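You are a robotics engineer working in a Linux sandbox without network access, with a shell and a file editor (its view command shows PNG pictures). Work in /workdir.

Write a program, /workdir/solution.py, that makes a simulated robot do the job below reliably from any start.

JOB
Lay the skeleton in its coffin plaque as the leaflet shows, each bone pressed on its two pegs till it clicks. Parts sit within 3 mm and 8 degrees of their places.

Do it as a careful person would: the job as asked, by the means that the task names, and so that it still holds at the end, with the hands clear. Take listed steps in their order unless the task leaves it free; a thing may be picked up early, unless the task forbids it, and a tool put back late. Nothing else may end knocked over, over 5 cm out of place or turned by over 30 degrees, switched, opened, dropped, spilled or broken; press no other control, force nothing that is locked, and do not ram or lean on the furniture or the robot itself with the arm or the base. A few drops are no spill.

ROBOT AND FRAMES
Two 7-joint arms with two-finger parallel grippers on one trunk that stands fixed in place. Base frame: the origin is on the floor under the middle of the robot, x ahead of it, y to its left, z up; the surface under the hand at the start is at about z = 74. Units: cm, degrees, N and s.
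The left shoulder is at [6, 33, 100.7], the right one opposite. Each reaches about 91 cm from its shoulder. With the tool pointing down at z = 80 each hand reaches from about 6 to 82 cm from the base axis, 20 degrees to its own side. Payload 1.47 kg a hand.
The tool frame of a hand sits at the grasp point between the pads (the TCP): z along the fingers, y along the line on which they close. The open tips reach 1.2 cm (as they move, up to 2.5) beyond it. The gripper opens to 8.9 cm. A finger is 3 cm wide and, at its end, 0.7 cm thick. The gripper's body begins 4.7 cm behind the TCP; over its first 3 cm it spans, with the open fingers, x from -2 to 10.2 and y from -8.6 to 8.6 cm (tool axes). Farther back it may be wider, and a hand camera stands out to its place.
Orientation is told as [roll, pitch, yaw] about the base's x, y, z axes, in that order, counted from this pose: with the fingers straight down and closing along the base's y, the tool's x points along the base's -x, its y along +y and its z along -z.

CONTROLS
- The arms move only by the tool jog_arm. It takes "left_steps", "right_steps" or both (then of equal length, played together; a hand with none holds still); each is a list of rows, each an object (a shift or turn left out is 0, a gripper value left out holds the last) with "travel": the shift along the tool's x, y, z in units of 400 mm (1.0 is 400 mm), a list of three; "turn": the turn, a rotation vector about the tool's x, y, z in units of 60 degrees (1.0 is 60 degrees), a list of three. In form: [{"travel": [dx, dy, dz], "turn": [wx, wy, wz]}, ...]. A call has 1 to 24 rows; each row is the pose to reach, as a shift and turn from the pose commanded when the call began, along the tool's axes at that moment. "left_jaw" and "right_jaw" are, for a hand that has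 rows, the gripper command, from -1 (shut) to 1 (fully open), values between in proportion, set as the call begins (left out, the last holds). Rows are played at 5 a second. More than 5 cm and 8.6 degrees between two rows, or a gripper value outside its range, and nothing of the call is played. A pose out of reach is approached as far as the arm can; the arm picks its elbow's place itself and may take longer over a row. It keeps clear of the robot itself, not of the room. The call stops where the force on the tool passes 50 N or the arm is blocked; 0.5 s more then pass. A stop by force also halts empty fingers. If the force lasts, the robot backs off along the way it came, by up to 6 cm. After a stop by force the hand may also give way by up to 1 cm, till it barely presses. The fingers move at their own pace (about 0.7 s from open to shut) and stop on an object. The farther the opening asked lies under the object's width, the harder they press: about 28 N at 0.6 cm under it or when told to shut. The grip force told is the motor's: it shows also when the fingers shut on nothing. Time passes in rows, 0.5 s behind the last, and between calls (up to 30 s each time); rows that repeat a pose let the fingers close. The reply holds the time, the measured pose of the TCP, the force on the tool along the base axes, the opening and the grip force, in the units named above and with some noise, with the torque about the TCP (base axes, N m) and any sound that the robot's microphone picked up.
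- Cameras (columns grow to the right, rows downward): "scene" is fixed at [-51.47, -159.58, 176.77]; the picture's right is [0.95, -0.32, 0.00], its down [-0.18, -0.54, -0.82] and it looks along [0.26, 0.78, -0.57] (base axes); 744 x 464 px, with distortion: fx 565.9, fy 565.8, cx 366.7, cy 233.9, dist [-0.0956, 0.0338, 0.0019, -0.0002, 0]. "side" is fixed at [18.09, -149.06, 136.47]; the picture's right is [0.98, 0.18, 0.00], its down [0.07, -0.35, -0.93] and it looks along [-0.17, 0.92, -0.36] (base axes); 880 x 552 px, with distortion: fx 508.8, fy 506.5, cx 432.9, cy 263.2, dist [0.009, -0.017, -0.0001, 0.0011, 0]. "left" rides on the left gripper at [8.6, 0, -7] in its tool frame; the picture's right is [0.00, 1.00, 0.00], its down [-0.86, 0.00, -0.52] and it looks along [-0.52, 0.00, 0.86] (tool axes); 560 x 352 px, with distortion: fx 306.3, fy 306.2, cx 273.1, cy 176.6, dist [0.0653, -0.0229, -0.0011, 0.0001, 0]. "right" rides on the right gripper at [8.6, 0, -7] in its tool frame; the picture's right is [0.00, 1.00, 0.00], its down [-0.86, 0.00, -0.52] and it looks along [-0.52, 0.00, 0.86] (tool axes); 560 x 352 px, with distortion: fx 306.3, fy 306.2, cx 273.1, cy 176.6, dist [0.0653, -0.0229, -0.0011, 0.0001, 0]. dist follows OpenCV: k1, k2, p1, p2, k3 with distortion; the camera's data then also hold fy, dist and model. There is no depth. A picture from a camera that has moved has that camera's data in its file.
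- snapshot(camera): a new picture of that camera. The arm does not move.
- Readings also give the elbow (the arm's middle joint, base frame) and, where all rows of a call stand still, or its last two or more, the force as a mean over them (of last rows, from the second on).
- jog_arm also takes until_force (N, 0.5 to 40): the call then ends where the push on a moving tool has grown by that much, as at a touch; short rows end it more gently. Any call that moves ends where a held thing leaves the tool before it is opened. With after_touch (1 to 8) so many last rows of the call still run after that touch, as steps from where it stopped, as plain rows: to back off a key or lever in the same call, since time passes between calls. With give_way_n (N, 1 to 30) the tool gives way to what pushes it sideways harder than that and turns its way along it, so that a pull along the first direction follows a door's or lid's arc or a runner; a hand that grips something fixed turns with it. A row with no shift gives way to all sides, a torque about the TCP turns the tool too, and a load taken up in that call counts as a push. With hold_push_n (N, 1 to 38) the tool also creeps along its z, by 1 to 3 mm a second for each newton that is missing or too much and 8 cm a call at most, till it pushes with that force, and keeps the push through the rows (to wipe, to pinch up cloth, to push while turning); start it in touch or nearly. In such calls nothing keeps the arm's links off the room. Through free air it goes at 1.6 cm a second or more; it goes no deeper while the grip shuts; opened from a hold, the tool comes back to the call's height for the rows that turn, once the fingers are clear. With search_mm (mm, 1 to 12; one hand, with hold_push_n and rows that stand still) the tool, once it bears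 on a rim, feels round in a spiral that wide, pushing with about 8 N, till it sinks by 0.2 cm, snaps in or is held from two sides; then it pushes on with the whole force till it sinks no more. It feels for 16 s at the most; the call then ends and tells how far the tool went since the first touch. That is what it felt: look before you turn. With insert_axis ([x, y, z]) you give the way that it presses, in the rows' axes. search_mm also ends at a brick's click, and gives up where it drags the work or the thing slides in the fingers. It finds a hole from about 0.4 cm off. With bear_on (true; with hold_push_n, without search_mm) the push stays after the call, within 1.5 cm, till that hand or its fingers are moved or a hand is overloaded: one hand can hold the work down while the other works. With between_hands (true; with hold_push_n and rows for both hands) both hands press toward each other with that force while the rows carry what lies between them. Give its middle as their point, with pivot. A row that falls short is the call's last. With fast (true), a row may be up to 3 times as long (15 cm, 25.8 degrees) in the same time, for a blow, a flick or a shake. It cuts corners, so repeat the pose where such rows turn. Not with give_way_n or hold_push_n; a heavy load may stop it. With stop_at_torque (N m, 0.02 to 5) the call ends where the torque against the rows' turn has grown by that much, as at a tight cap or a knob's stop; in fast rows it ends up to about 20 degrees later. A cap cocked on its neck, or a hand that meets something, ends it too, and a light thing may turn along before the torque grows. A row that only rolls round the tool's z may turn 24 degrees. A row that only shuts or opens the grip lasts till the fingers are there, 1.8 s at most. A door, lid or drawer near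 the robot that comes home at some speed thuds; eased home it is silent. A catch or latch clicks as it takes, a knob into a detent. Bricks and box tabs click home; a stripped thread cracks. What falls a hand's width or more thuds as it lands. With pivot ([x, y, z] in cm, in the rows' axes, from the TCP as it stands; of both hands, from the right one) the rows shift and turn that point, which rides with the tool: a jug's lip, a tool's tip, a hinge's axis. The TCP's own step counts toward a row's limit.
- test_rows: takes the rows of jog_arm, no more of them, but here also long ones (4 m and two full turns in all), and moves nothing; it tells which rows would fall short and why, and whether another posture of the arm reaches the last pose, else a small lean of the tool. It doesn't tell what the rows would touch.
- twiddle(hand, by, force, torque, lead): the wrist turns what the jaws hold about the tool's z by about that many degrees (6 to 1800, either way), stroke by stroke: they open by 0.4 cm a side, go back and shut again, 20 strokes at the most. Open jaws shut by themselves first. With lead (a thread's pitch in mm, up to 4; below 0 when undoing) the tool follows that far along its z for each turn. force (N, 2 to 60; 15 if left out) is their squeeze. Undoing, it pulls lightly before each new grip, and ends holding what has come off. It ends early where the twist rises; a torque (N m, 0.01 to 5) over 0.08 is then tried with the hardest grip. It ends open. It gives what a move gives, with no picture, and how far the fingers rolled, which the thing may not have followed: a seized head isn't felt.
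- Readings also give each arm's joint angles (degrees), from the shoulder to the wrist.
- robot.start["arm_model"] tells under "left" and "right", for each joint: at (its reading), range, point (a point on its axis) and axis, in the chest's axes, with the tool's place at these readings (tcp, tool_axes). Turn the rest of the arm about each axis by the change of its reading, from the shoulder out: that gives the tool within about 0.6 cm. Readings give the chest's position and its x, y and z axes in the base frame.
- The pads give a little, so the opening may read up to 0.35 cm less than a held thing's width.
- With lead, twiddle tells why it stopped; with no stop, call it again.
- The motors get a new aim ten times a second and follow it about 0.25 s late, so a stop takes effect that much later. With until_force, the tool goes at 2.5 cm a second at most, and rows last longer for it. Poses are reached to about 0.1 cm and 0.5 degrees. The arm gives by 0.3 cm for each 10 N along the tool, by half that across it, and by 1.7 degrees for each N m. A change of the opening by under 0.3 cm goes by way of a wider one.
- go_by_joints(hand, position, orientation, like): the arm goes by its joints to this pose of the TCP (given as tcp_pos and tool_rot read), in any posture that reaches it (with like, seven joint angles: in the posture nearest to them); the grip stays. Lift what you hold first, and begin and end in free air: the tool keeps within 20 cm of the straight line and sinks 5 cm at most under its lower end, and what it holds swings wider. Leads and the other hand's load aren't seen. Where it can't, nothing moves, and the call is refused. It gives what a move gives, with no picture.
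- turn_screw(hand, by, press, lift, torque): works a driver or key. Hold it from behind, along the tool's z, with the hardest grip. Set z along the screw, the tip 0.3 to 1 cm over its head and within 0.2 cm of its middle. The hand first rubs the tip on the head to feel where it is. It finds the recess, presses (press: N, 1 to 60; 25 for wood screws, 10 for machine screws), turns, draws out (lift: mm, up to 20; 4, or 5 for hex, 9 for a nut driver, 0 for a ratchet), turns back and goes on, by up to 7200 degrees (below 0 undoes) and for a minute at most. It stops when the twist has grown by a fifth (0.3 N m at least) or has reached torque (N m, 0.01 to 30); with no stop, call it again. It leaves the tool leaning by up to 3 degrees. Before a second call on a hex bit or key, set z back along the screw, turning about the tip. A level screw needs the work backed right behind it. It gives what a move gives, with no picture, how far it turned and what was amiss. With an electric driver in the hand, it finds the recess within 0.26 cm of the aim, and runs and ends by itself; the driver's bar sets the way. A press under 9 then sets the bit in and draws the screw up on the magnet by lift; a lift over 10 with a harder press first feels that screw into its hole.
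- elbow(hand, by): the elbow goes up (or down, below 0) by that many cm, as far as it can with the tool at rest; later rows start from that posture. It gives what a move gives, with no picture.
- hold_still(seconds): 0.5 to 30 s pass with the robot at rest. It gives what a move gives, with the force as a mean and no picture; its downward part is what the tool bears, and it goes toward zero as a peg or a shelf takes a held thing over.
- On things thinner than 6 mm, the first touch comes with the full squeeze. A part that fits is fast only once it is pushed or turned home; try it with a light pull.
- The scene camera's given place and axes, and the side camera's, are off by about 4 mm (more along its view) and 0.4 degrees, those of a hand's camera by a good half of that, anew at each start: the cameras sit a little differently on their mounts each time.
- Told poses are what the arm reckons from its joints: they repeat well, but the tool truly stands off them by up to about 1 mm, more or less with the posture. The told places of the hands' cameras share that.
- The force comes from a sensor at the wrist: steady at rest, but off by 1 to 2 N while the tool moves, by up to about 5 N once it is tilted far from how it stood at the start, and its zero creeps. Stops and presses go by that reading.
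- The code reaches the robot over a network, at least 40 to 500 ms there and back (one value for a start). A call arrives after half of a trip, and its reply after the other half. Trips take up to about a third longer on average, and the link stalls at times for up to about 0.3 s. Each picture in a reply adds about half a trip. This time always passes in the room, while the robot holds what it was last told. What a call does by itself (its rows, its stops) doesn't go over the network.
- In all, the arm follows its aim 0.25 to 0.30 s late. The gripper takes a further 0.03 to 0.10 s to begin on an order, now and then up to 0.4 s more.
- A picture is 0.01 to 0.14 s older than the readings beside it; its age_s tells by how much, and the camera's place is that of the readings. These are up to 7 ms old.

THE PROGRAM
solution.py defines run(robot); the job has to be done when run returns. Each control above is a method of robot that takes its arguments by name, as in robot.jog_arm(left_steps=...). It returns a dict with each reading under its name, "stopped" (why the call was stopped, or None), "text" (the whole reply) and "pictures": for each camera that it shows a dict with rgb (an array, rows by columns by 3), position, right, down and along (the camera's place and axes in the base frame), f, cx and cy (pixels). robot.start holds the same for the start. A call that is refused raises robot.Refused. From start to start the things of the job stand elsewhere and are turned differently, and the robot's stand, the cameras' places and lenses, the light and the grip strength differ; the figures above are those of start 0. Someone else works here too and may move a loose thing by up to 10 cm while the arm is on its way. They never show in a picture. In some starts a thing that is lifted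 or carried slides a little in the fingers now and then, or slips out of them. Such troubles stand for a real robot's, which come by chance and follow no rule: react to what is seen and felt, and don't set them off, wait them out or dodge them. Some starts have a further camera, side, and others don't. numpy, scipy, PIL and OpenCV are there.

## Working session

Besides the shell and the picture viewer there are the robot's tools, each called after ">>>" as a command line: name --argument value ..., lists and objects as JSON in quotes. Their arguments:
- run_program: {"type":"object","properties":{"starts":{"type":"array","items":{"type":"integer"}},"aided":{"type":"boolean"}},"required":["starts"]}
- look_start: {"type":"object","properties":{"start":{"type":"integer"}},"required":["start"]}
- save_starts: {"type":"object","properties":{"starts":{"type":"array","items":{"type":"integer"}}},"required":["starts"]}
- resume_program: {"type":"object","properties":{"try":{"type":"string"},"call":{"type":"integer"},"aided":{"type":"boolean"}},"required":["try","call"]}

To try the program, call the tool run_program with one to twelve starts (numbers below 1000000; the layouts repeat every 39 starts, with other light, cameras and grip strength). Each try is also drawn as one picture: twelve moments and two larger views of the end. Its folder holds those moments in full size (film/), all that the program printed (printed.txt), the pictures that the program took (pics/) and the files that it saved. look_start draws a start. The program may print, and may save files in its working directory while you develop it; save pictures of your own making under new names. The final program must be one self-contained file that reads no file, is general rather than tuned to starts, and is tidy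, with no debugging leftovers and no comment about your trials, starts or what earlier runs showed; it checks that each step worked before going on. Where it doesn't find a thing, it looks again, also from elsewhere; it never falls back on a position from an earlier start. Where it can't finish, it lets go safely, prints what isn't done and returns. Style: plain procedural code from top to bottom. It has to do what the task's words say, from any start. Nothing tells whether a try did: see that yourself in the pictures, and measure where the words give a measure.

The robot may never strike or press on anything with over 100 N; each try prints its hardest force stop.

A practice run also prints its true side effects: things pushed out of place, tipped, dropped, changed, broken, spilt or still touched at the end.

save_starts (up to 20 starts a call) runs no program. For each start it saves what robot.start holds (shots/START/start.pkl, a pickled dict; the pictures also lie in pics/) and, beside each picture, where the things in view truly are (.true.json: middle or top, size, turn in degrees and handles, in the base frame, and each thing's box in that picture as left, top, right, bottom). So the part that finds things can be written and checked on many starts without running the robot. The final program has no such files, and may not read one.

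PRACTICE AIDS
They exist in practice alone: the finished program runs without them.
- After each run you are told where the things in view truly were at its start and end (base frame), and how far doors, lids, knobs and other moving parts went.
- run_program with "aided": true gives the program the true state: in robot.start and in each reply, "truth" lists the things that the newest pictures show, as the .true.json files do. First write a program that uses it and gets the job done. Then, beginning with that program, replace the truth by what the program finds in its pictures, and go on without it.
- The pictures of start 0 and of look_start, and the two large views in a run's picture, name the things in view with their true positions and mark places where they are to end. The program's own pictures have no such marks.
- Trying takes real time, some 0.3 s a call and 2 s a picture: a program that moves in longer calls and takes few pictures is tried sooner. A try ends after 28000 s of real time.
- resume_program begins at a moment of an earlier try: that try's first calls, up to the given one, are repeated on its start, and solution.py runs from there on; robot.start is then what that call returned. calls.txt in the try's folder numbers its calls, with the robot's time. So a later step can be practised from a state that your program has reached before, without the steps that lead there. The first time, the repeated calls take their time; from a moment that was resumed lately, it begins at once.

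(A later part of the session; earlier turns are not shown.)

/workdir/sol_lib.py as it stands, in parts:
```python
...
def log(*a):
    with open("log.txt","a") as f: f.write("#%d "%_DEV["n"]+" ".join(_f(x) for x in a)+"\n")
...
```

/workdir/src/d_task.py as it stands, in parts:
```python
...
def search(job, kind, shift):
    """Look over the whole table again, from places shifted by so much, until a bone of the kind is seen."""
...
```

>>> run_program --starts '[31,0,1,2,3,4,5,6,7,8]' --aided true

```text
start 31: the program ran to its end; ended at 2766 s after 1068 calls; force stops 0; side effects: none; picture: runs/016_start31/film.png
truly, at the start (base frame, cm): coffin plaque middle [68.9, -2.0, 75.0], turned -91.0 degrees; flat skeleton ribcage middle [74.3, -23.5, 74.5], turned -105.0 degrees; flat skeleton skull middle [81.8, -18.1, 74.5], turned 10.0 degrees; flat skeleton pelvis middle [52.5, -18.9, 74.5], turned -27.0 degrees; thigh bone middle [47.2, 18.9, 74.5], turned -150.0 degrees; thigh bone middle [40.7, -26.0, 74.5], turned -121.0 degrees; shin bone middle [59.8, 11.6, 74.5], turned 74.0 degrees; shin bone middle [51.3, -30.8, 74.5], turned 96.0 degrees; flat skeleton foot middle [79.6, 19.9, 74.5], turned -148.0 degrees; flat skeleton foot middle [49.8, -12.9, 74.5], turned 32.0 degrees; upper arm bone middle [71.0, 26.5, 74.5], turned -5.0 degrees; upper arm bone middle [81.5, -31.9, 74.5], turned -46.0 degrees; forearm bone middle [72.2, 15.1, 74.5], turned 20.0 degrees; forearm bone middle [73.5, -17.3, 74.5], turned -58.0 degrees; flat skeleton hand middle [48.8, 7.2, 74.5], turned -9.0 degrees; flat skeleton hand middle [65.3, -20.8, 74.5], turned 9.0 degrees
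truly, at the end (base frame, cm): coffin plaque middle [68.8, -1.9, 75.0], turned -91.0 degrees; flat skeleton ribcage middle [74.3, -1.9, 75.8], turned -91.0 degrees; flat skeleton skull middle [79.4, -2.0, 75.8], turned -91.0 degrees; flat skeleton pelvis middle [70.1, -1.9, 75.8], turned -90.0 degrees; thigh bone middle [66.1, 0.1, 75.8], turned 89.0 degrees; thigh bone middle [66.0, -3.7, 75.8], turned -91.0 degrees; shin bone middle [61.2, 0.1, 75.8], turned 90.0 degrees; shin bone middle [61.1, -3.7, 75.8], turned 89.0 degrees; flat skeleton foot middle [57.3, -3.6, 75.8], turned -91.0 degrees; flat skeleton foot middle [57.4, 0.2, 75.8], turned -90.0 degrees; upper arm bone middle [74.6, 3.4, 75.8], turned -91.0 degrees; upper arm bone middle [74.5, -7.2, 75.8], turned -91.0 degrees; forearm bone middle [70.9, 3.4, 75.8], turned 89.0 degrees; forearm bone middle [70.8, -7.2, 75.8], turned -90.0 degrees; flat skeleton hand middle [67.6, 3.4, 75.8], turned -91.0 degrees; short spider leg middle [58.6, 39.2, 76.3], turned -90.0 degrees
Not laid: hand

start 0: the program ran to its end; ended at 1185 s after 575 calls; force stops 0; side effects: none; picture: runs/016_start0/film.png
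truly, at the start (base frame, cm): coffin plaque middle [67.9, 9.9, 75.0], turned -89.0 degrees; flat skeleton ribcage middle [65.1, -4.2, 74.5], turned 156.0 degrees; flat skeleton skull middle [64.1, -13.5, 74.5], turned -173.0 degrees; flat skeleton pelvis middle [81.6, -17.5, 74.5], turned 89.0 degrees; thigh bone middle [49.5, 15.8, 74.5], turned 135.0 degrees; thigh bone middle [59.4, -21.7, 74.5], turned 151.0 degrees; shin bone middle [49.9, 21.4, 74.5], turned 92.0 degrees; shin bone middle [57.3, -9.3, 74.5], turned 97.0 degrees; flat skeleton foot middle [69.9, 25.6, 74.5], turned -150.0 degrees; flat skeleton foot middle [59.6, 26.9, 74.5], turned -7.0 degrees; upper arm bone middle [57.9, 31.5, 74.5], turned 100.0 degrees; upper arm bone middle [48.6, -0.5, 74.5], turned 108.0 degrees; forearm bone middle [76.9, 38.5, 74.5], turned -150.0 degrees; forearm bone middle [73.6, -14.1, 74.5], turned 110.0 degrees; flat skeleton hand middle [64.5, 27.2, 74.5], turned -72.0 degrees; flat skeleton hand middle [66.9, -22.7, 74.5], turned 48.0 degrees
truly, at the end (base frame, cm): coffin plaque middle [67.9, 10.0, 75.0], turned -89.0 degrees; flat skeleton ribcage middle [73.4, 10.0, 75.8], turned -89.0 degrees; flat skeleton skull middle [78.5, 10.1, 75.8], turned -89.0 degrees; flat skeleton pelvis middle [69.2, 10.0, 75.8], turned -89.0 degrees; thigh bone middle [65.1, 11.8, 75.8], turned 91.0 degrees; thigh bone middle [65.1, 8.0, 75.8], turned -89.0 degrees; shin bone middle [60.2, 11.8, 75.8], turned 91.0 degrees; shin bone middle [60.2, 8.0, 75.8], turned -90.0 degrees; flat skeleton foot middle [56.4, 7.9, 75.8], turned -89.0 degrees; flat skeleton foot middle [56.4, 11.7, 75.8], turned -90.0 degrees; upper arm bone middle [73.7, 4.8, 75.8], turned -90.0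 degrees; upper arm bone middle [73.5, 15.4, 75.8], turned 91.0 degrees; forearm bone middle [69.8, 15.3, 75.8], turned -89.0 degrees; forearm bone middle [70.0, 4.7, 75.8], turned 91.0 degrees; flat skeleton hand middle [66.5, 15.3, 75.8], turned -89.0 degrees; flat skeleton hand middle [66.6, 4.7, 75.8], turned -90.0 degrees
All fifteen bones have clicked on their pegs.

start 1: the program ran to its end; ended at 2321 s after 1066 calls; force stops 0; side effects: none; picture: runs/016_start1/film.png
truly, at the start (base frame, cm): coffin plaque middle [64.0, 6.9, 75.0], turned -86.0 degrees; flat skeleton ribcage middle [57.6, -19.4, 74.5], turned -91.0 degrees; flat skeleton skull middle [65.5, -12.2, 74.5], turned -151.0 degrees; flat skeleton pelvis middle [76.6, -16.2, 74.5], turned -87.0 degrees; thigh bone middle [57.1, -6.5, 74.5], turned -96.0 degrees; thigh bone middle [65.5, -24.7, 74.5], turned -15.0 degrees; shin bone middle [38.6, 12.7, 74.5], turned -177.0 degrees; shin bone middle [39.2, 1.1, 74.5], turned -36.0 degrees; flat skeleton foot middle [63.2, 22.3, 74.5], turned -142.0 degrees; flat skeleton foot middle [75.2, -24.9, 74.5], turned 114.0 degrees; upper arm bone middle [58.1, 32.8, 74.5], turned 171.0 degrees; upper arm bone middle [53.2, -13.0, 74.5], turned 92.0 degrees; forearm bone middle [51.4, 29.9, 74.5], turned 28.0 degrees; forearm bone middle [67.1, -6.0, 74.5], turned 44.0 degrees; flat skeleton hand middle [46.3, -14.0, 74.5], turned 109.0 degrees; flat skeleton hand middle [50.5, -23.1, 74.5], turned 88.0 degrees
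truly, at the end (base frame, cm): coffin plaque middle [63.9, 6.9, 75.0], turned -86.0 degrees; flat skeleton ribcage middle [69.4, 7.2, 75.8], turned -86.0 degrees; flat skeleton skull middle [74.5, 7.5, 75.8], turned -86.0 degrees; flat skeleton pelvis middle [65.2, 6.9, 75.8], turned -87.0 degrees; thigh bone middle [61.3, 4.8, 75.8], turned -86.0 degrees; thigh bone middle [61.0, 8.6, 75.8], turned -86.0 degrees; shin bone middle [56.1, 8.3, 75.8], turned -86.0 degrees; shin bone middle [56.4, 4.5, 75.8], turned -87.0 degrees; flat skeleton foot middle [52.6, 4.2, 75.8], turned -86.0 degrees; flat skeleton foot middle [52.4, 8.0, 75.8], turned -87.0 degrees; upper arm bone middle [69.3, 12.5, 75.8], turned -87.0 degrees; upper arm bone middle [70.0, 1.9, 75.8], turned 94.0 degrees; forearm bone middle [65.6, 12.3, 75.8], turned 94.0 degrees; forearm bone middle [66.3, 1.7, 75.8], turned 94.0 degrees; flat skeleton hand middle [63.0, 1.5, 75.8], turned -86.0 degrees; flat skeleton hand middle [62.3, 12.1, 75.8], turned -86.0 degrees
All fifteen bones have clicked on their pegs.

start 2: the program ran to its end; ended at 1088 s after 579 calls; force stops 0; side effects: none; picture: runs/016_start2/film.png
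truly, at the start (base frame, cm): coffin plaque middle [58.0, -1.4, 75.0], turned -86.0 degrees; flat skeleton ribcage middle [58.6, -17.2, 74.5], turned 169.0 degrees; flat skeleton skull middle [61.0, -33.4, 74.5], turned -89.0 degrees; flat skeleton pelvis middle [68.6, -28.6, 74.5], turned 16.0 degrees; thigh bone middle [36.0, -5.2, 74.5], turned -155.0 degrees; thigh bone middle [39.5, -24.9, 74.5], turned -179.0 degrees; shin bone middle [37.0, 15.3, 74.5], turned -119.0 degrees; shin bone middle [34.5, -13.1, 74.5], turned -166.0 degrees; flat skeleton foot middle [59.4, 15.2, 74.5], turned -155.0 degrees; flat skeleton foot middle [44.3, -14.6, 74.5], turned -1.0 degrees; upper arm bone middle [54.0, 29.0, 74.5], turned 72.0 degrees; upper arm bone middle [71.8, -17.2, 74.5], turned -102.0 degrees; forearm bone middle [65.6, 13.7, 74.5], turned -148.0 degrees; forearm bone middle [66.9, -22.3, 74.5], turned 164.0 degrees; flat skeleton hand middle [59.4, 24.0, 74.5], turned -132.0 degrees; flat skeleton hand middle [71.4, -23.0, 74.5], turned 103.0 degrees
truly, at the end (base frame, cm): coffin plaque middle [58.0, -1.4, 75.0], turned -86.0 degrees; flat skeleton ribcage middle [63.5, -1.0, 75.8], turned -86.0 degrees; flat skeleton skull middle [68.6, -0.6, 75.8], turned -86.0 degrees; flat skeleton pelvis middle [59.3, -1.3, 75.8], turned -86.0 degrees; thigh bone middle [55.3, -3.5, 75.8], turned 95.0 degrees; thigh bone middle [55.1, 0.3, 75.8], turned -85.0 degrees; shin bone middle [50.2, -0.1, 75.8], turned 94.0 degrees; shin bone middle [50.5, -3.9, 75.8], turned 94.0 degrees; flat skeleton foot middle [46.4, -0.4, 75.8], turned -86.0 degrees; flat skeleton foot middle [46.7, -4.2, 75.8], turned -86.0 degrees; upper arm bone middle [63.3, 4.3, 75.8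], turned 94.0 degrees; upper arm bone middle [64.1, -6.3, 75.8], turned -86.0 degrees; forearm bone middle [59.6, 4.0, 75.8], turned -86.0 degrees; forearm bone middle [60.4, -6.5, 75.8], turned 94.0 degrees; flat skeleton hand middle [56.3, 3.8, 75.8], turned -86.0 degrees; flat skeleton hand middle [57.1, -6.8, 75.8], turned -86.0 degrees
All fifteen bones have clicked on their pegs.

start 3: the program ran to its end; ended at 1573 s after 723 calls; force stops 0; side effects: none; picture: runs/016_start3/film.png
truly, at the start (base frame, cm): coffin plaque middle [59.4, -0.7, 75.0], turned -90.0 degrees; flat skeleton ribcage middle [74.5, -31.3, 74.5], turned 93.0 degrees; flat skeleton skull middle [68.9, -21.5, 74.5], turned 38.0 degrees; flat skeleton pelvis middle [62.6, -30.0, 74.5], turned 111.0 degrees; thigh bone middle [69.6, 17.6, 74.5], turned 85.0 degrees; thigh bone middle [39.8, -1.3, 74.5], turned -79.0 degrees; shin bone middle [63.5, 24.6, 74.5], turned 31.0 degrees; shin bone middle [46.5, -23.3, 74.5], turned 37.0 degrees; flat skeleton foot middle [64.5, 12.3, 74.5], turned -10.0 degrees; flat skeleton foot middle [38.3, -13.6, 74.5], turned -23.0 degrees; upper arm bone middle [38.6, 20.2, 74.5], turned 132.0 degrees; upper arm bone middle [61.7, -18.6, 74.5], turned -115.0 degrees; forearm bone middle [33.9, 3.3, 74.5], turned 68.0 degrees; forearm bone middle [49.3, 11.9, 74.5], turned 9.0 degrees; flat skeleton hand middle [79.8, 25.0, 74.5], turned 15.0 degrees; flat skeleton hand middle [54.9, -15.2, 74.5], turned -71.0 degrees
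truly, at the end (base frame, cm): coffin plaque middle [59.3, -0.6, 75.0], turned -90.0 degrees; flat skeleton ribcage middle [64.8, -0.7, 75.8], turned -90.0 degrees; flat skeleton skull middle [69.9, -0.7, 75.8], turned -90.0 degrees; flat skeleton pelvis middle [60.6, -0.6, 75.8], turned -91.0 degrees; thigh bone middle [56.5, 1.3, 75.8], turned 89.0 degrees; thigh bone middle [56.5, -2.5, 75.8], turned -91.0 degrees; shin bone middle [51.6, 1.3, 75.8], turned 90.0 degrees; shin bone middle [51.6, -2.5, 75.8], turned 90.0 degrees; flat skeleton foot middle [47.8, 1.4, 75.8], turned -91.0 degrees; flat skeleton foot middle [47.8, -2.4, 75.8], turned -91.0 degrees; upper arm bone middle [65.0, 4.6, 75.8], turned 89.0 degrees; upper arm bone middle [64.9, -6.0, 75.8], turned -91.0 degrees; forearm bone middle [61.3, 4.7, 75.8], turned 90.0 degrees; forearm bone middle [61.2, -5.9, 75.8], turned -90.0 degrees; flat skeleton hand middle [58.0, 4.7, 75.8], turned -90.0 degrees; flat skeleton hand middle [57.9, -5.9, 75.8], turned -91.0 degrees
All fifteen bones have clicked on their pegs.

start 4: the program ran to its end; ended at 1328 s after 566 calls; force stops 0; side effects: none; picture: runs/016_start4/film.png
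truly, at the start (base frame, cm): coffin plaque middle [58.9, 2.9, 75.0], turned -96.0 degrees; flat skeleton ribcage middle [35.7, -14.4, 74.5], turned -179.0 degrees; flat skeleton skull middle [51.8, -13.9, 74.5], turned -130.0 degrees; flat skeleton pelvis middle [65.8, -13.2, 74.5], turned -103.0 degrees; thigh bone middle [39.4, 0.9, 74.5], turned 104.0 degrees; thigh bone middle [69.4, -22.6, 74.5], turned -175.0 degrees; shin bone middle [65.6, 17.4, 74.5], turned 80.0 degrees; shin bone middle [44.1, -27.3, 74.5], turned -97.0 degrees; flat skeleton foot middle [57.3, 24.2, 74.5], turned 71.0 degrees; flat skeleton foot middle [44.1, 16.7, 74.5], turned 49.0 degrees; upper arm bone middle [54.6, 16.6, 74.5], turned -99.0 degrees; upper arm bone middle [69.0, -27.8, 74.5], turned -92.0 degrees; forearm bone middle [59.2, 32.4, 74.5], turned -105.0 degrees; forearm bone middle [71.8, -11.5, 74.5], turned 178.0 degrees; flat skeleton hand middle [52.5, 33.2, 74.5], turned -19.0 degrees; flat skeleton hand middle [58.4, -21.9, 74.5], turned -102.0 degrees
truly, at the end (base frame, cm): coffin plaque middle [58.9, 2.9, 75.0], turned -96.0 degrees; flat skeleton ribcage middle [64.3, 2.3, 75.8], turned -96.0 degrees; flat skeleton skull middle [69.4, 1.8, 75.8], turned -96.0 degrees; flat skeleton pelvis middle [60.2, 2.8, 75.8], turned -96.0 degrees; thigh bone middle [55.9, 1.3, 75.8], turned 84.0 degrees; thigh bone middle [56.3, 5.1, 75.8], turned 84.0 degrees; shin bone middle [51.4, 5.6, 75.8], turned -96.0 degrees; shin bone middle [51.0, 1.8, 75.8], turned 84.0 degrees; flat skeleton foot middle [47.3, 2.2, 75.8], turned -96.0 degrees; flat skeleton foot middle [47.7, 6.0, 75.8], turned -97.0 degrees; upper arm bone middle [65.1, 7.6, 75.8], turned -97.0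 degrees; upper arm bone middle [64.0, -3.0, 75.8], turned -96.0 degrees; forearm bone middle [61.4, 8.0, 75.8], turned -97.0 degrees; forearm bone middle [60.3, -2.6, 75.8], turned 84.0 degrees; flat skeleton hand middle [58.1, 8.3, 75.8], turned -97.0 degrees; flat skeleton hand middle [57.0, -2.2, 75.8], turned -96.0 degrees
All fifteen bones have clicked on their pegs.

start 5: the program ran to its end; ended at 1714 s after 703 calls; force stops 0; side effects: none; picture: runs/016_start5/film.png
truly, at the start (base frame, cm): coffin plaque middle [65.3, -4.0, 75.0], turned -91.0 degrees; flat skeleton ribcage middle [40.0, -12.9, 74.5], turned 171.0 degrees; flat skeleton skull middle [69.4, -18.7, 74.5], turned 145.0 degrees; flat skeleton pelvis middle [71.9, -33.4, 74.5], turned -145.0 degrees; thigh bone middle [63.4, 14.7, 74.5], turned 92.0 degrees; thigh bone middle [46.2, -34.4, 74.5], turned -93.0 degrees; shin bone middle [61.6, 8.4, 74.5], turned -97.0 degrees; shin bone middle [63.5, -35.6, 74.5], turned -103.0 degrees; flat skeleton foot middle [53.4, 12.5, 74.5], turned -57.0 degrees; flat skeleton foot middle [55.0, -34.5, 74.5], turned 3.0 degrees; upper arm bone middle [44.5, 17.3, 74.5], turned -54.0 degrees; upper arm bone middle [41.0, -21.6, 74.5], turned -106.0 degrees; forearm bone middle [41.3, -0.9, 74.5], turned -127.0 degrees; forearm bone middle [53.1, -20.3, 74.5], turned 64.0 degrees; flat skeleton hand middle [47.9, -2.4, 74.5], turned -147.0 degrees; flat skeleton hand middle [82.6, -38.4, 74.5], turned 51.0 degrees
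truly, at the end (base frame, cm): coffin plaque middle [65.3, -4.0, 75.0], turned -91.0 degrees; flat skeleton ribcage middle [70.8, -4.1, 75.8], turned -91.0 degrees; flat skeleton skull middle [75.9, -4.1, 75.8], turned -91.0 degrees; flat skeleton pelvis middle [66.6, -4.0, 75.8], turned -90.0 degrees; thigh bone middle [62.6, -2.1, 75.8], turned 89.0 degrees; thigh bone middle [62.5, -5.9, 75.8], turned -91.0 degrees; shin bone middle [57.7, -2.0, 75.8], turned -90.0 degrees; shin bone middle [57.6, -5.8, 75.8], turned -91.0 degrees; flat skeleton foot middle [53.9, -1.9, 75.8], turned -91.0 degrees; flat skeleton foot middle [53.8, -5.7, 75.8], turned -91.0 degrees; upper arm bone middle [71.1, 1.2, 75.8], turned -91.0 degrees; upper arm bone middle [71.0, -9.4, 75.8], turned -91.0 degrees; forearm bone middle [67.4, 1.3, 75.8], turned -91.0 degrees; forearm bone middle [67.3, -9.3, 75.8], turned 90.0 degrees; flat skeleton hand middle [64.1, 1.3, 75.8], turned -91.0 degrees; flat skeleton hand middle [63.9, -9.3, 75.8], turned -91.0 degrees
All fifteen bones have clicked on their pegs.

start 6: the program ran to its end; ended at 1774 s after 734 calls; force stops 0; side effects: none; picture: runs/016_start6/film.png
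truly, at the start (base frame, cm): coffin plaque middle [60.1, -1.2, 75.0], turned -87.0 degrees; flat skeleton ribcage middle [36.6, -9.3, 74.5], turned -70.0 degrees; flat skeleton skull middle [48.2, -24.9, 74.5], turned 35.0 degrees; flat skeleton pelvis middle [60.2, -32.4, 74.5], turned -155.0 degrees; thigh bone middle [40.8, 4.9, 74.5], turned 166.0 degrees; thigh bone middle [55.6, -19.9, 74.5], turned -123.0 degrees; shin bone middle [53.2, 13.7, 74.5], turned 111.0 degrees; shin bone middle [44.6, 17.2, 74.5], turned -52.0 degrees; flat skeleton foot middle [57.3, 25.6, 74.5], turned 133.0 degrees; flat skeleton foot middle [33.9, -29.9, 74.5], turned 112.0 degrees; upper arm bone middle [71.9, 17.2, 74.5], turned -5.0 degrees; upper arm bone middle [47.6, -14.1, 74.5], turned -1.0 degrees; forearm bone middle [65.1, 21.9, 74.5], turned -114.0 degrees; forearm bone middle [69.2, -16.1, 74.5], turned -61.0 degrees; flat skeleton hand middle [48.5, 28.7, 74.5], turned -87.0 degrees; flat skeleton hand middle [67.2, -28.7, 74.5], turned 112.0 degrees
truly, at the end (base frame, cm): coffin plaque middle [60.1, -1.1, 75.0], turned -87.0 degrees; flat skeleton ribcage middle [65.6, -0.8, 75.8], turned -87.0 degrees; flat skeleton skull middle [70.7, -0.5, 75.8], turned -86.0 degrees; flat skeleton pelvis middle [61.4, -1.1, 75.8], turned -87.0 degrees; thigh bone middle [57.2, 0.6, 75.8], turned 94.0 degrees; thigh bone middle [57.4, -3.2, 75.8], turned 94.0 degrees; shin bone middle [52.3, 0.3, 75.8], turned 94.0 degrees; shin bone middle [52.5, -3.5, 75.8], turned -86.0 degrees; flat skeleton foot middle [48.5, 0.1, 75.8], turned -87.0 degrees; flat skeleton foot middle [48.8, -3.7, 75.8], turned -87.0 degrees; upper arm bone middle [65.5, 4.5, 75.8], turned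 93.0 degrees; upper arm bone middle [66.1, -6.1, 75.8], turned -87.0 degrees; forearm bone middle [61.8, 4.3, 75.8], turned -86.0 degrees; forearm bone middle [62.4, -6.3, 75.8], turned -86.0 degrees; flat skeleton hand middle [45.9, 10.2, 75.4], turned -58.0 degrees; flat skeleton hand middle [46.1, 9.9, 77.3], turned -79.0 degrees
Not laid: hand, hand

start 7: the program ran to its end; ended at 1299 s after 618 calls; force stops 0; side effects: none; picture: runs/016_start7/film.png
truly, at the start (base frame, cm): coffin plaque middle [64.0, -1.0, 75.0], turned -90.0 degrees; flat skeleton ribcage middle [38.1, -18.0, 74.5], turned 98.0 degrees; flat skeleton skull middle [53.1, -24.0, 74.5], turned 72.0 degrees; flat skeleton pelvis middle [70.5, -16.6, 74.5], turned 104.0 degrees; thigh bone middle [39.2, -7.8, 74.5], turned -106.0 degrees; thigh bone middle [86.7, -30.8, 74.5], turned 114.0 degrees; shin bone middle [71.9, 22.7, 74.5], turned 63.0 degrees; shin bone middle [58.6, -15.5, 74.5], turned 109.0 degrees; flat skeleton foot middle [66.4, 12.2, 74.5], turned -25.0 degrees; flat skeleton foot middle [38.3, -25.8, 74.5], turned 120.0 degrees; upper arm bone middle [44.1, 9.3, 74.5], turned -7.0 degrees; upper arm bone middle [43.1, 0.3, 74.5], turned 70.0 degrees; forearm bone middle [40.2, 17.6, 74.5], turned 11.0 degrees; forearm bone middle [53.8, -32.3, 74.5], turned -118.0 degrees; flat skeleton hand middle [51.2, 13.5, 74.5], turned -81.0 degrees; flat skeleton hand middle [76.0, -17.4, 74.5], turned -108.0 degrees
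truly, at the end (base frame, cm): coffin plaque middle [64.0, -1.0, 75.0], turned -90.0 degrees; flat skeleton ribcage middle [69.5, -1.0, 75.8], turned -90.0 degrees; flat skeleton skull middle [74.6, -1.0, 75.8], turned -90.0 degrees; flat skeleton pelvis middle [65.4, -1.0, 75.8], turned -90.0 degrees; thigh bone middle [61.2, -2.9, 75.8], turned -90.0 degrees; thigh bone middle [61.2, 0.9, 75.8], turned 90.0 degrees; shin bone middle [56.3, 0.9, 75.8], turned -90.0 degrees; shin bone middle [56.3, -2.9, 75.8], turned 90.0 degrees; flat skeleton foot middle [52.6, 0.9, 75.8], turned -90.0 degrees; flat skeleton foot middle [52.6, -2.9, 75.8], turned -90.0 degrees; upper arm bone middle [69.7, 4.3, 75.8], turned 90.0 degrees; upper arm bone middle [69.7, -6.3, 75.8], turned -90.0 degrees; forearm bone middle [66.0, 4.3, 75.8], turned -90.0 degrees; forearm bone middle [66.0, -6.3, 75.8], turned -90.0 degrees; flat skeleton hand middle [62.7, 4.3, 75.8], turned -91.0 degrees; flat skeleton hand middle [62.7, -6.3, 75.8], turned -90.0 degrees
All fifteen bones have clicked on their pegs.

start 8: the program ran to its end; ended at 987 s after 553 calls; force stops 0; side effects: none; picture: runs/016_start8/film.png
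truly, at the start (base frame, cm): coffin plaque middle [65.4, 5.4, 75.0], turned -89.0 degrees; flat skeleton ribcage middle [75.6, -21.0, 74.5], turned 142.0 degrees; flat skeleton skull middle [60.3, -27.5, 74.5], turned -8.0 degrees; flat skeleton pelvis middle [71.3, -8.6, 74.5], turned -149.0 degrees; thigh bone middle [46.0, 4.4, 74.5], turned 108.0 degrees; thigh bone middle [55.8, -16.3, 74.5], turned 114.0 degrees; shin bone middle [59.4, 17.6, 74.5], turned -92.0 degrees; shin bone middle [62.6, -16.8, 74.5], turned 1.0 degrees; flat skeleton foot middle [67.0, 31.5, 74.5], turned -98.0 degrees; flat skeleton foot middle [74.5, -14.2, 74.5], turned 1.0 degrees; upper arm bone middle [53.3, 28.2, 74.5], turned 94.0 degrees; upper arm bone middle [36.2, -13.4, 74.5], turned -131.0 degrees; forearm bone middle [71.2, 18.3, 74.5], turned -149.0 degrees; forearm bone middle [49.7, -9.7, 74.5], turned -24.0 degrees; flat skeleton hand middle [63.3, -10.0, 74.5], turned 49.0 degrees; flat skeleton hand middle [56.7, -8.3, 74.5], turned -118.0 degrees
truly, at the end (base frame, cm): coffin plaque middle [65.4, 5.4, 75.0], turned -89.0 degrees; flat skeleton ribcage middle [70.9, 5.4, 75.8], turned -89.0 degrees; flat skeleton skull middle [76.0, 5.5, 75.8], turned -90.0 degrees; flat skeleton pelvis middle [66.7, 5.4, 75.8], turned -89.0 degrees; thigh bone middle [62.7, 3.5, 75.8], turned 90.0 degrees; thigh bone middle [62.6, 7.3, 75.8], turned -89.0 degrees; shin bone middle [57.7, 7.2, 75.8], turned -89.0 degrees; shin bone middle [57.8, 3.4, 75.8], turned -89.0 degrees; flat skeleton foot middle [53.9, 7.2, 75.8], turned -90.0 degrees; flat skeleton foot middle [54.0, 3.4, 75.8], turned -90.0 degrees; upper arm bone middle [71.1, 10.7, 75.8], turned 91.0 degrees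; upper arm bone middle [71.2, 0.1, 75.8], turned -89.0 degrees; forearm bone middle [67.4, 10.7, 75.8], turned -90.0 degrees; forearm bone middle [67.5, 0.1, 75.8], turned -89.0 degrees; flat skeleton hand middle [64.1, 10.7, 75.8], turned -89.0 degrees; flat skeleton hand middle [64.2, 0.1, 75.8], turned -89.0 degrees
All fifteen bones have clicked on their pegs.
```

```bash
cd /workdir; cat > v/rec.py <<'EOF'
import re,sys
for r in sys.argv[1:]:
    print('==',r); miss=0
    for l in open(f'runs/{r}/log.txt'):
        l=l.rstrip(); n=l.split()[0]
        if ' fallen fits' in l:
            s=float(re.search(r'\[\[([\d.]+)',l)[1]) if '[[' in l else 0
            print(' %s fit %.2f%s'%(n,s,'' if l.split('],')[1].startswith('True') else '!'),end=''); miss=1; continue
        out=None
        if ' DROP ' in l or 'SLID' in l or 'NO PLAN' in l or 'REFUSED' in l or 'pegs not' in l or 'not there' in l: out=l[:110]
        elif ' LOST' in l and 'None' not in l: out=l[:60]
        elif ' NOTE ' in l: out=l[:110]
        elif ' fallen ' in l: out=re.sub(r' +',' ',l)[:170]
        elif ' RESCUE ' in l: out=re.sub(r'width=\S+ |slope=\S+ ','',l)[:170]
        elif 'rescue touch' in l: out=l
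        elif 'rescue held' in l and 'False' in l: out=l
        elif ' sits ' in l and 'False' in l: out=l
        if out: print(('\n' if miss else '')+out); miss=0
EOF
python3 v/rec.py 016_start6 016_start31 | cut -c1-600
```

```text
== 016_start6
#138 DROP thigh 4 [53.09, -6.06, 82.97, -25.22, 55.0]
 #149 fit 0.96
#149 fallen thigh 4 [56.19, -7.34, 75.79] normal [0.0, 0.02, 1.0] votes [2.26,0] true [[[56.10,-7.40,75.70],0]]
#149 RESCUE hand=right pose=[56.04, -7.7, 77.82, 66.93, 10.0] play=0.45 overlap=0.72 way=[right,1,-1] lean=10 tilt=1.06 cost=-5.78
 #170 fit 0.93
#170 fallen thigh 4 [39.99, -7.93, 74.59] normal [0.02, 0.01, 1.0] votes [2.20,0] true [[[39.90,-8.00,74.50],0]]
#316 DROP upper arm 10 [64.38, 8.69, 82.93, 32.39, 55.0]
 #327 fit 0.39 #335 fit 0.56! #343 fit 0.34 #347 fit 0.92
#347 fallen upper arm 2 [73.33, 15.1, 74.81] normal [-0.12, -0.0, 0.99] votes [-0.73,0] true [[[73.30,15.20,74.50],180]]
 #355 fit 0.93
#355 fallen upper arm 4 [73.23, 15.23, 74.56] normal [0.07, -0.05, 1.0] votes [-1.46,0] true [[[73.30,15.20,74.50],180]]
#355 RESCUE hand=left pose=[73.22, 15.33, 77.07, 98.84, -26.0] play=0.45 overlap=0.62 way=[left,0,-1] lean=60 tilt=90.39 cost=80.32
 #380 fit 0.69
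#380 fallen upper arm 4 [45.9, 9.85, 75.82] normal [-0.88, -0.47, -0.0] votes [-0.16,0.36] true [[[45.90,9.80,75.80],90]]
#380 RESCUE hand=left pose=[47.74, 10.83, 77.07, 28.19, -26.0] play=0.45 overlap=0.70 way=[left,0,1] lean=60 tilt=3.99 cost=4.42
 #401 fit 0.79
#401 fallen upper arm 4 [46.06, 10.0, 74.52] normal [0.0, -0.02, 1.0] votes [1.66,0] true [[[46.10,10.00,74.50],0]]
#475 DROP hand 13 [51.68, 12.81, 81.83, 3.83, 10.0]
 #486 fit 0.70
#486 fallen hand 4 [45.57, 13.15, 74.5] normal [0.02, -0.01, 1.0] votes [-0.67,0] true [[[45.60,13.10,74.50],180]]
 #497 fit 0.72
#497 fallen hand 4 [45.6, 13.17, 74.49] normal [0.01, 0.01, 1.0] votes [-1.04,0] true [[[45.60,13.10,74.50],180]]
#497 RESCUE hand=left pose=[45.69, 13.21, 77.06, 24.66, -26.0] play=0.45 overlap=0.63 way=[left,0,1] lean=60 tilt=95.04 cost=75.54
 #518 fit 0.49 #526 fit 0.41! #534 fit 0.25! #542 fit 0.33 #550 fit 0.28 #561 fit 0.22 #569 fit 0.40! #577 fit 0.26 #587 fit 0.30!
#603 close look: not there hand [46.0, 10.0, 75.08] [[hand,0.87]]
 #618 fit 0.67
#618 fallen hand 4 [48.11, 8.39, 74.47] normal [0.04, 0.07, 1.0] votes [-1.06,0] true [[[46.00,10.20,75.40],90],[[48.10,8.40,74.50],180]]
#618 RESCUE hand=left pose=[48.06, 8.31, 77.05, -121.69, -26.0] play=0.45 overlap=0.59 way=[left,1,1] lean=60 tilt=89.68 cost=76.07
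#621 rescue touch [-0.01, -0.08, 2.22, 0.0, -0.4]
#623 rescue held 3.73 False
 #633 fit 0.73
#633 fallen hand 4 [48.13, 8.37, 74.5] normal [0.03, 0.05, 1.0] votes [-0.91,0] true [[[45.90,10.20,75.40],90],[[48.10,8.40,74.50],180]]
#633 RESCUE hand=left pose=[48.22, 8.32, 77.06, -31.71, -26.0] play=0.45 overlap=0.58 way=[left,0,1] lean=60 tilt=93.70 cost=79.54
 #653 fit 0.84
#653 fallen hand 4 [45.57, 4.87, 74.61] normal [0.0, 0.02, 1.0] votes [1.98,0] true [[[45.90,10.20,75.40],90],[[45.50,4.90,74.50],0]]
 #661 fit 0.76
#661 fallen hand 4 [45.55, 4.9, 74.59] normal [-0.01, -0.03, 1.0] votes [1.87,0] true [[[45.90,10.20,75.40],90],[[45.50,4.90,74.50],0]]
#680 close look: not there hand [46.0, 10.0, 75.14] []
#684 close look: not there hand [46.24, 9.78, 75.14] []
#690 close look: not there hand [46.19, 9.82, 75.14] []
#694 close look: not there hand [46.23, 9.85, 75.08] []
#700 close look: not there hand [46.26, 9.86, 75.08] []
#704 close look: not there hand [46.17, 9.82, 75.14] []
#710 close look: not there hand [46.18, 9.8, 75.14] []
#714 close look: not there hand [46.24, 9.84, 75.08] []
#720 close look: not there hand [46.24, 9.87, 75.08] []
#724 close look: not there hand [46.14, 9.8, 75.14] []
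#730 close look: not there hand [46.18, 9.8, 75.14] []
== 016_start31
 #87 fit 0.93
#87 fallen skull 4 [51.48, -3.39, 74.54] normal [0.0, 0.0, 1.0] votes [2.39,0] true [[[51.50,-3.50,74.50],0]]
#231 DROP foot 7 [51.0, -9.49, 81.77, 73.47, 10.0]
 #242 fit 0.80
#242 fallen foot 4 [48.8, -15.74, 74.55] normal [0.01, 0.07, 1.0] votes [-0.62,0] true [[[48.80,-15.80,74.50],180]]
 #250 fit 0.88
#250 fallen foot 4 [48.8, -15.73, 74.56] normal [0.02, 0.04, 1.0] votes [-1.00,0] true [[[48.80,-15.80,74.50],180]]
#250 RESCUE hand=right pose=[48.86, -15.8, 76.99, -50.8, -26.0] play=0.45 overlap=0.68 way=[right,1,1] lean=60 tilt=92.86 cost=76.99
 #271 fit 0.91
#271 fallen foot 4 [46.26, -1.53, 74.54] normal [0.07, 0.04, 1.0] votes [2.22,0] true [[[46.30,-1.60,74.50],0]]
#303 DROP foot 8 [59.69, 3.21, 81.87, -17.28, 14.0]
 #314 fit 0.47! #324 fit 0.41! #332 fit 0.89
#332 fallen foot 4 [52.84, 6.46, 74.59] normal [0.02, 0.02, 1.0] votes [2.15,0] true [[[52.90,6.40,74.50],0]]
 #340 fit 0.91
#340 fallen foot 4 [52.89, 6.43, 74.54] normal [0.01, 0.04, 1.0] votes [2.08,0] true [[[52.90,6.40,74.50],0]]
#392 DROP upper arm 10 [73.83, -17.32, 81.86, 17.8, 18.0]
 #403 fit 0.82
#403 fallen upper arm 4 [75.87, -19.06, 74.91] normal [0.3, -0.95, -0.0] votes [0,-0.12] true [[[75.90,-19.10,74.90],90]]
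#403 RESCUE hand=right pose=[76.49, -18.86, 76.82, 17.25, 10.0] play=0.22 overlap=0.73 way=[right,2,1] lean=10 tilt=90.00 cost=57.39
 #424 fit 0.70
#424 fallen upper arm 4 [47.95, -1.9, 74.92] normal [-0.33, -0.94, 0.04] votes [-0.07,-0.13] true [[[48.00,-1.90,74.90],90]]
#424 RESCUE hand=left pose=[47.56, -3.0, 76.83, -109.08, -14.0] play=0.45 overlap=0.67 way=[left,1,1] lean=60 tilt=13.81 cost=9.58
 #442 fit 0.92
#442 fallen upper arm 4 [49.03, -0.36, 74.61] normal [-0.02, -0.02, 1.0] votes [2.07,0] true [[[49.00,-0.30,74.50],0]]
#522 DROP hand 13 [63.1, -8.95, 82.74, -32.16, 55.0]
 #533 fit 0.74
#533 fallen hand 4 [62.66, -16.13, 74.54] normal [-0.01, 0.02, 1.0] votes [-1.04,0] true [[[62.60,-16.20,74.50],180]]
 #541 fit 0.79
#541 fallen hand 4 [62.61, -16.12, 74.56] normal [0.02, 0.03, 1.0] votes [-1.15,0] true [[[62.60,-16.20,74.50],180]]
#541 RESCUE hand=right pose=[62.71, -16.12, 77.01, -0.87, -26.0] play=0.45 overlap=0.71 way=[right,0,1] lean=60 tilt=95.33 cost=77.29
 #565 fit 0.52 #573 fit 0.22 #581 fit 0.41 #591 fit 0.43! #601 fit 0.34! #609 fit 0.35 #619 fit 0.36 #629 fit 0.26! #633 fit 0.59!
#654 NO PLAN hand 0 0
#672 NO PLAN hand 1 0
#693 NO PLAN hand 2 0
 #699 fit 0.65! #707 fit 0.37 #715 fit 0.41! #719 fit 0.59 #729 fit 0.43! #739 fit 0.31 #743 fit 0.65 #753 fit 0.33! #757 fit 0.70
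#757 fallen hand 2 [88.1, 12.78, 75.16] normal [-0.11, 0.99, 0.04] votes [0,0] true []
 #761 fit 0.65 #771 fit 0.27 #779 fit 0.49 #789 fit 0.28! #799 fit 0.29 #803 fit 0.73 #811 fit 0.28 #821 fit 0.35! #829 fit 0.27! #836 fit 0.47 #846 fit 0.23 #856 fit 0.30 #862 fit 0.52
#862 NO PLAN hand 3 0
#880 NO PLAN hand 4 0
#898 NO PLAN hand 5 0
 #904 fit 0.62! #912 fit 0.37 #920 fit 0.42! #927 fit 0.55 #937 fit 0.45! #947 fit 0.31 #951 fit 0.64 #961 fit 0.34 #965 fit 0.69
#965 fallen hand 2 [88.04, 12.76, 75.32] normal [-0.08, 1.0, 0.01] votes [0,0] true []
 #969 fit 0.67
#969 fallen hand 2 [88.19, 12.74, 74.87] normal [-0.06, 1.0, 0.01] votes [0,0] true []
#969 RESCUE hand=left pose=[86.24, 12.62, 77.02, 3.38, 36.0] play=0.45 overlap=0.40 way=[left,2,-1] lean=10 tilt=90.00 cost=74.35
#972 rescue touch [-0.0, -0.02, 2.66, 0.19, 0.2]
#974 rescue held 2.00 False
 #980 fit 0.67 #984 fit 0.64 #988 fit 0.59 #992 fit 0.52 #996 fit 0.69! #1004 fit 0.29 #1010 fit 0.62! #1020 fit 0.32 #1026 fit 0.68
#1026 fallen hand 2 [66.03, -14.41, 75.96] normal [0.23, -0.97, -0.02] votes [0,0] true []
 #1034 fit 0.36 #1042 fit 0.42! #1052 fit 0.27 #1062 fit 0.33 #1066 fit 0.69
#1066 fallen hand 2 [89.14, -28.29, 74.65] normal [0.1, 1.0, -0.01] votes [0,0] true []
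#1066 RESCUE None
#1066 NO PLAN hand 6 0
```

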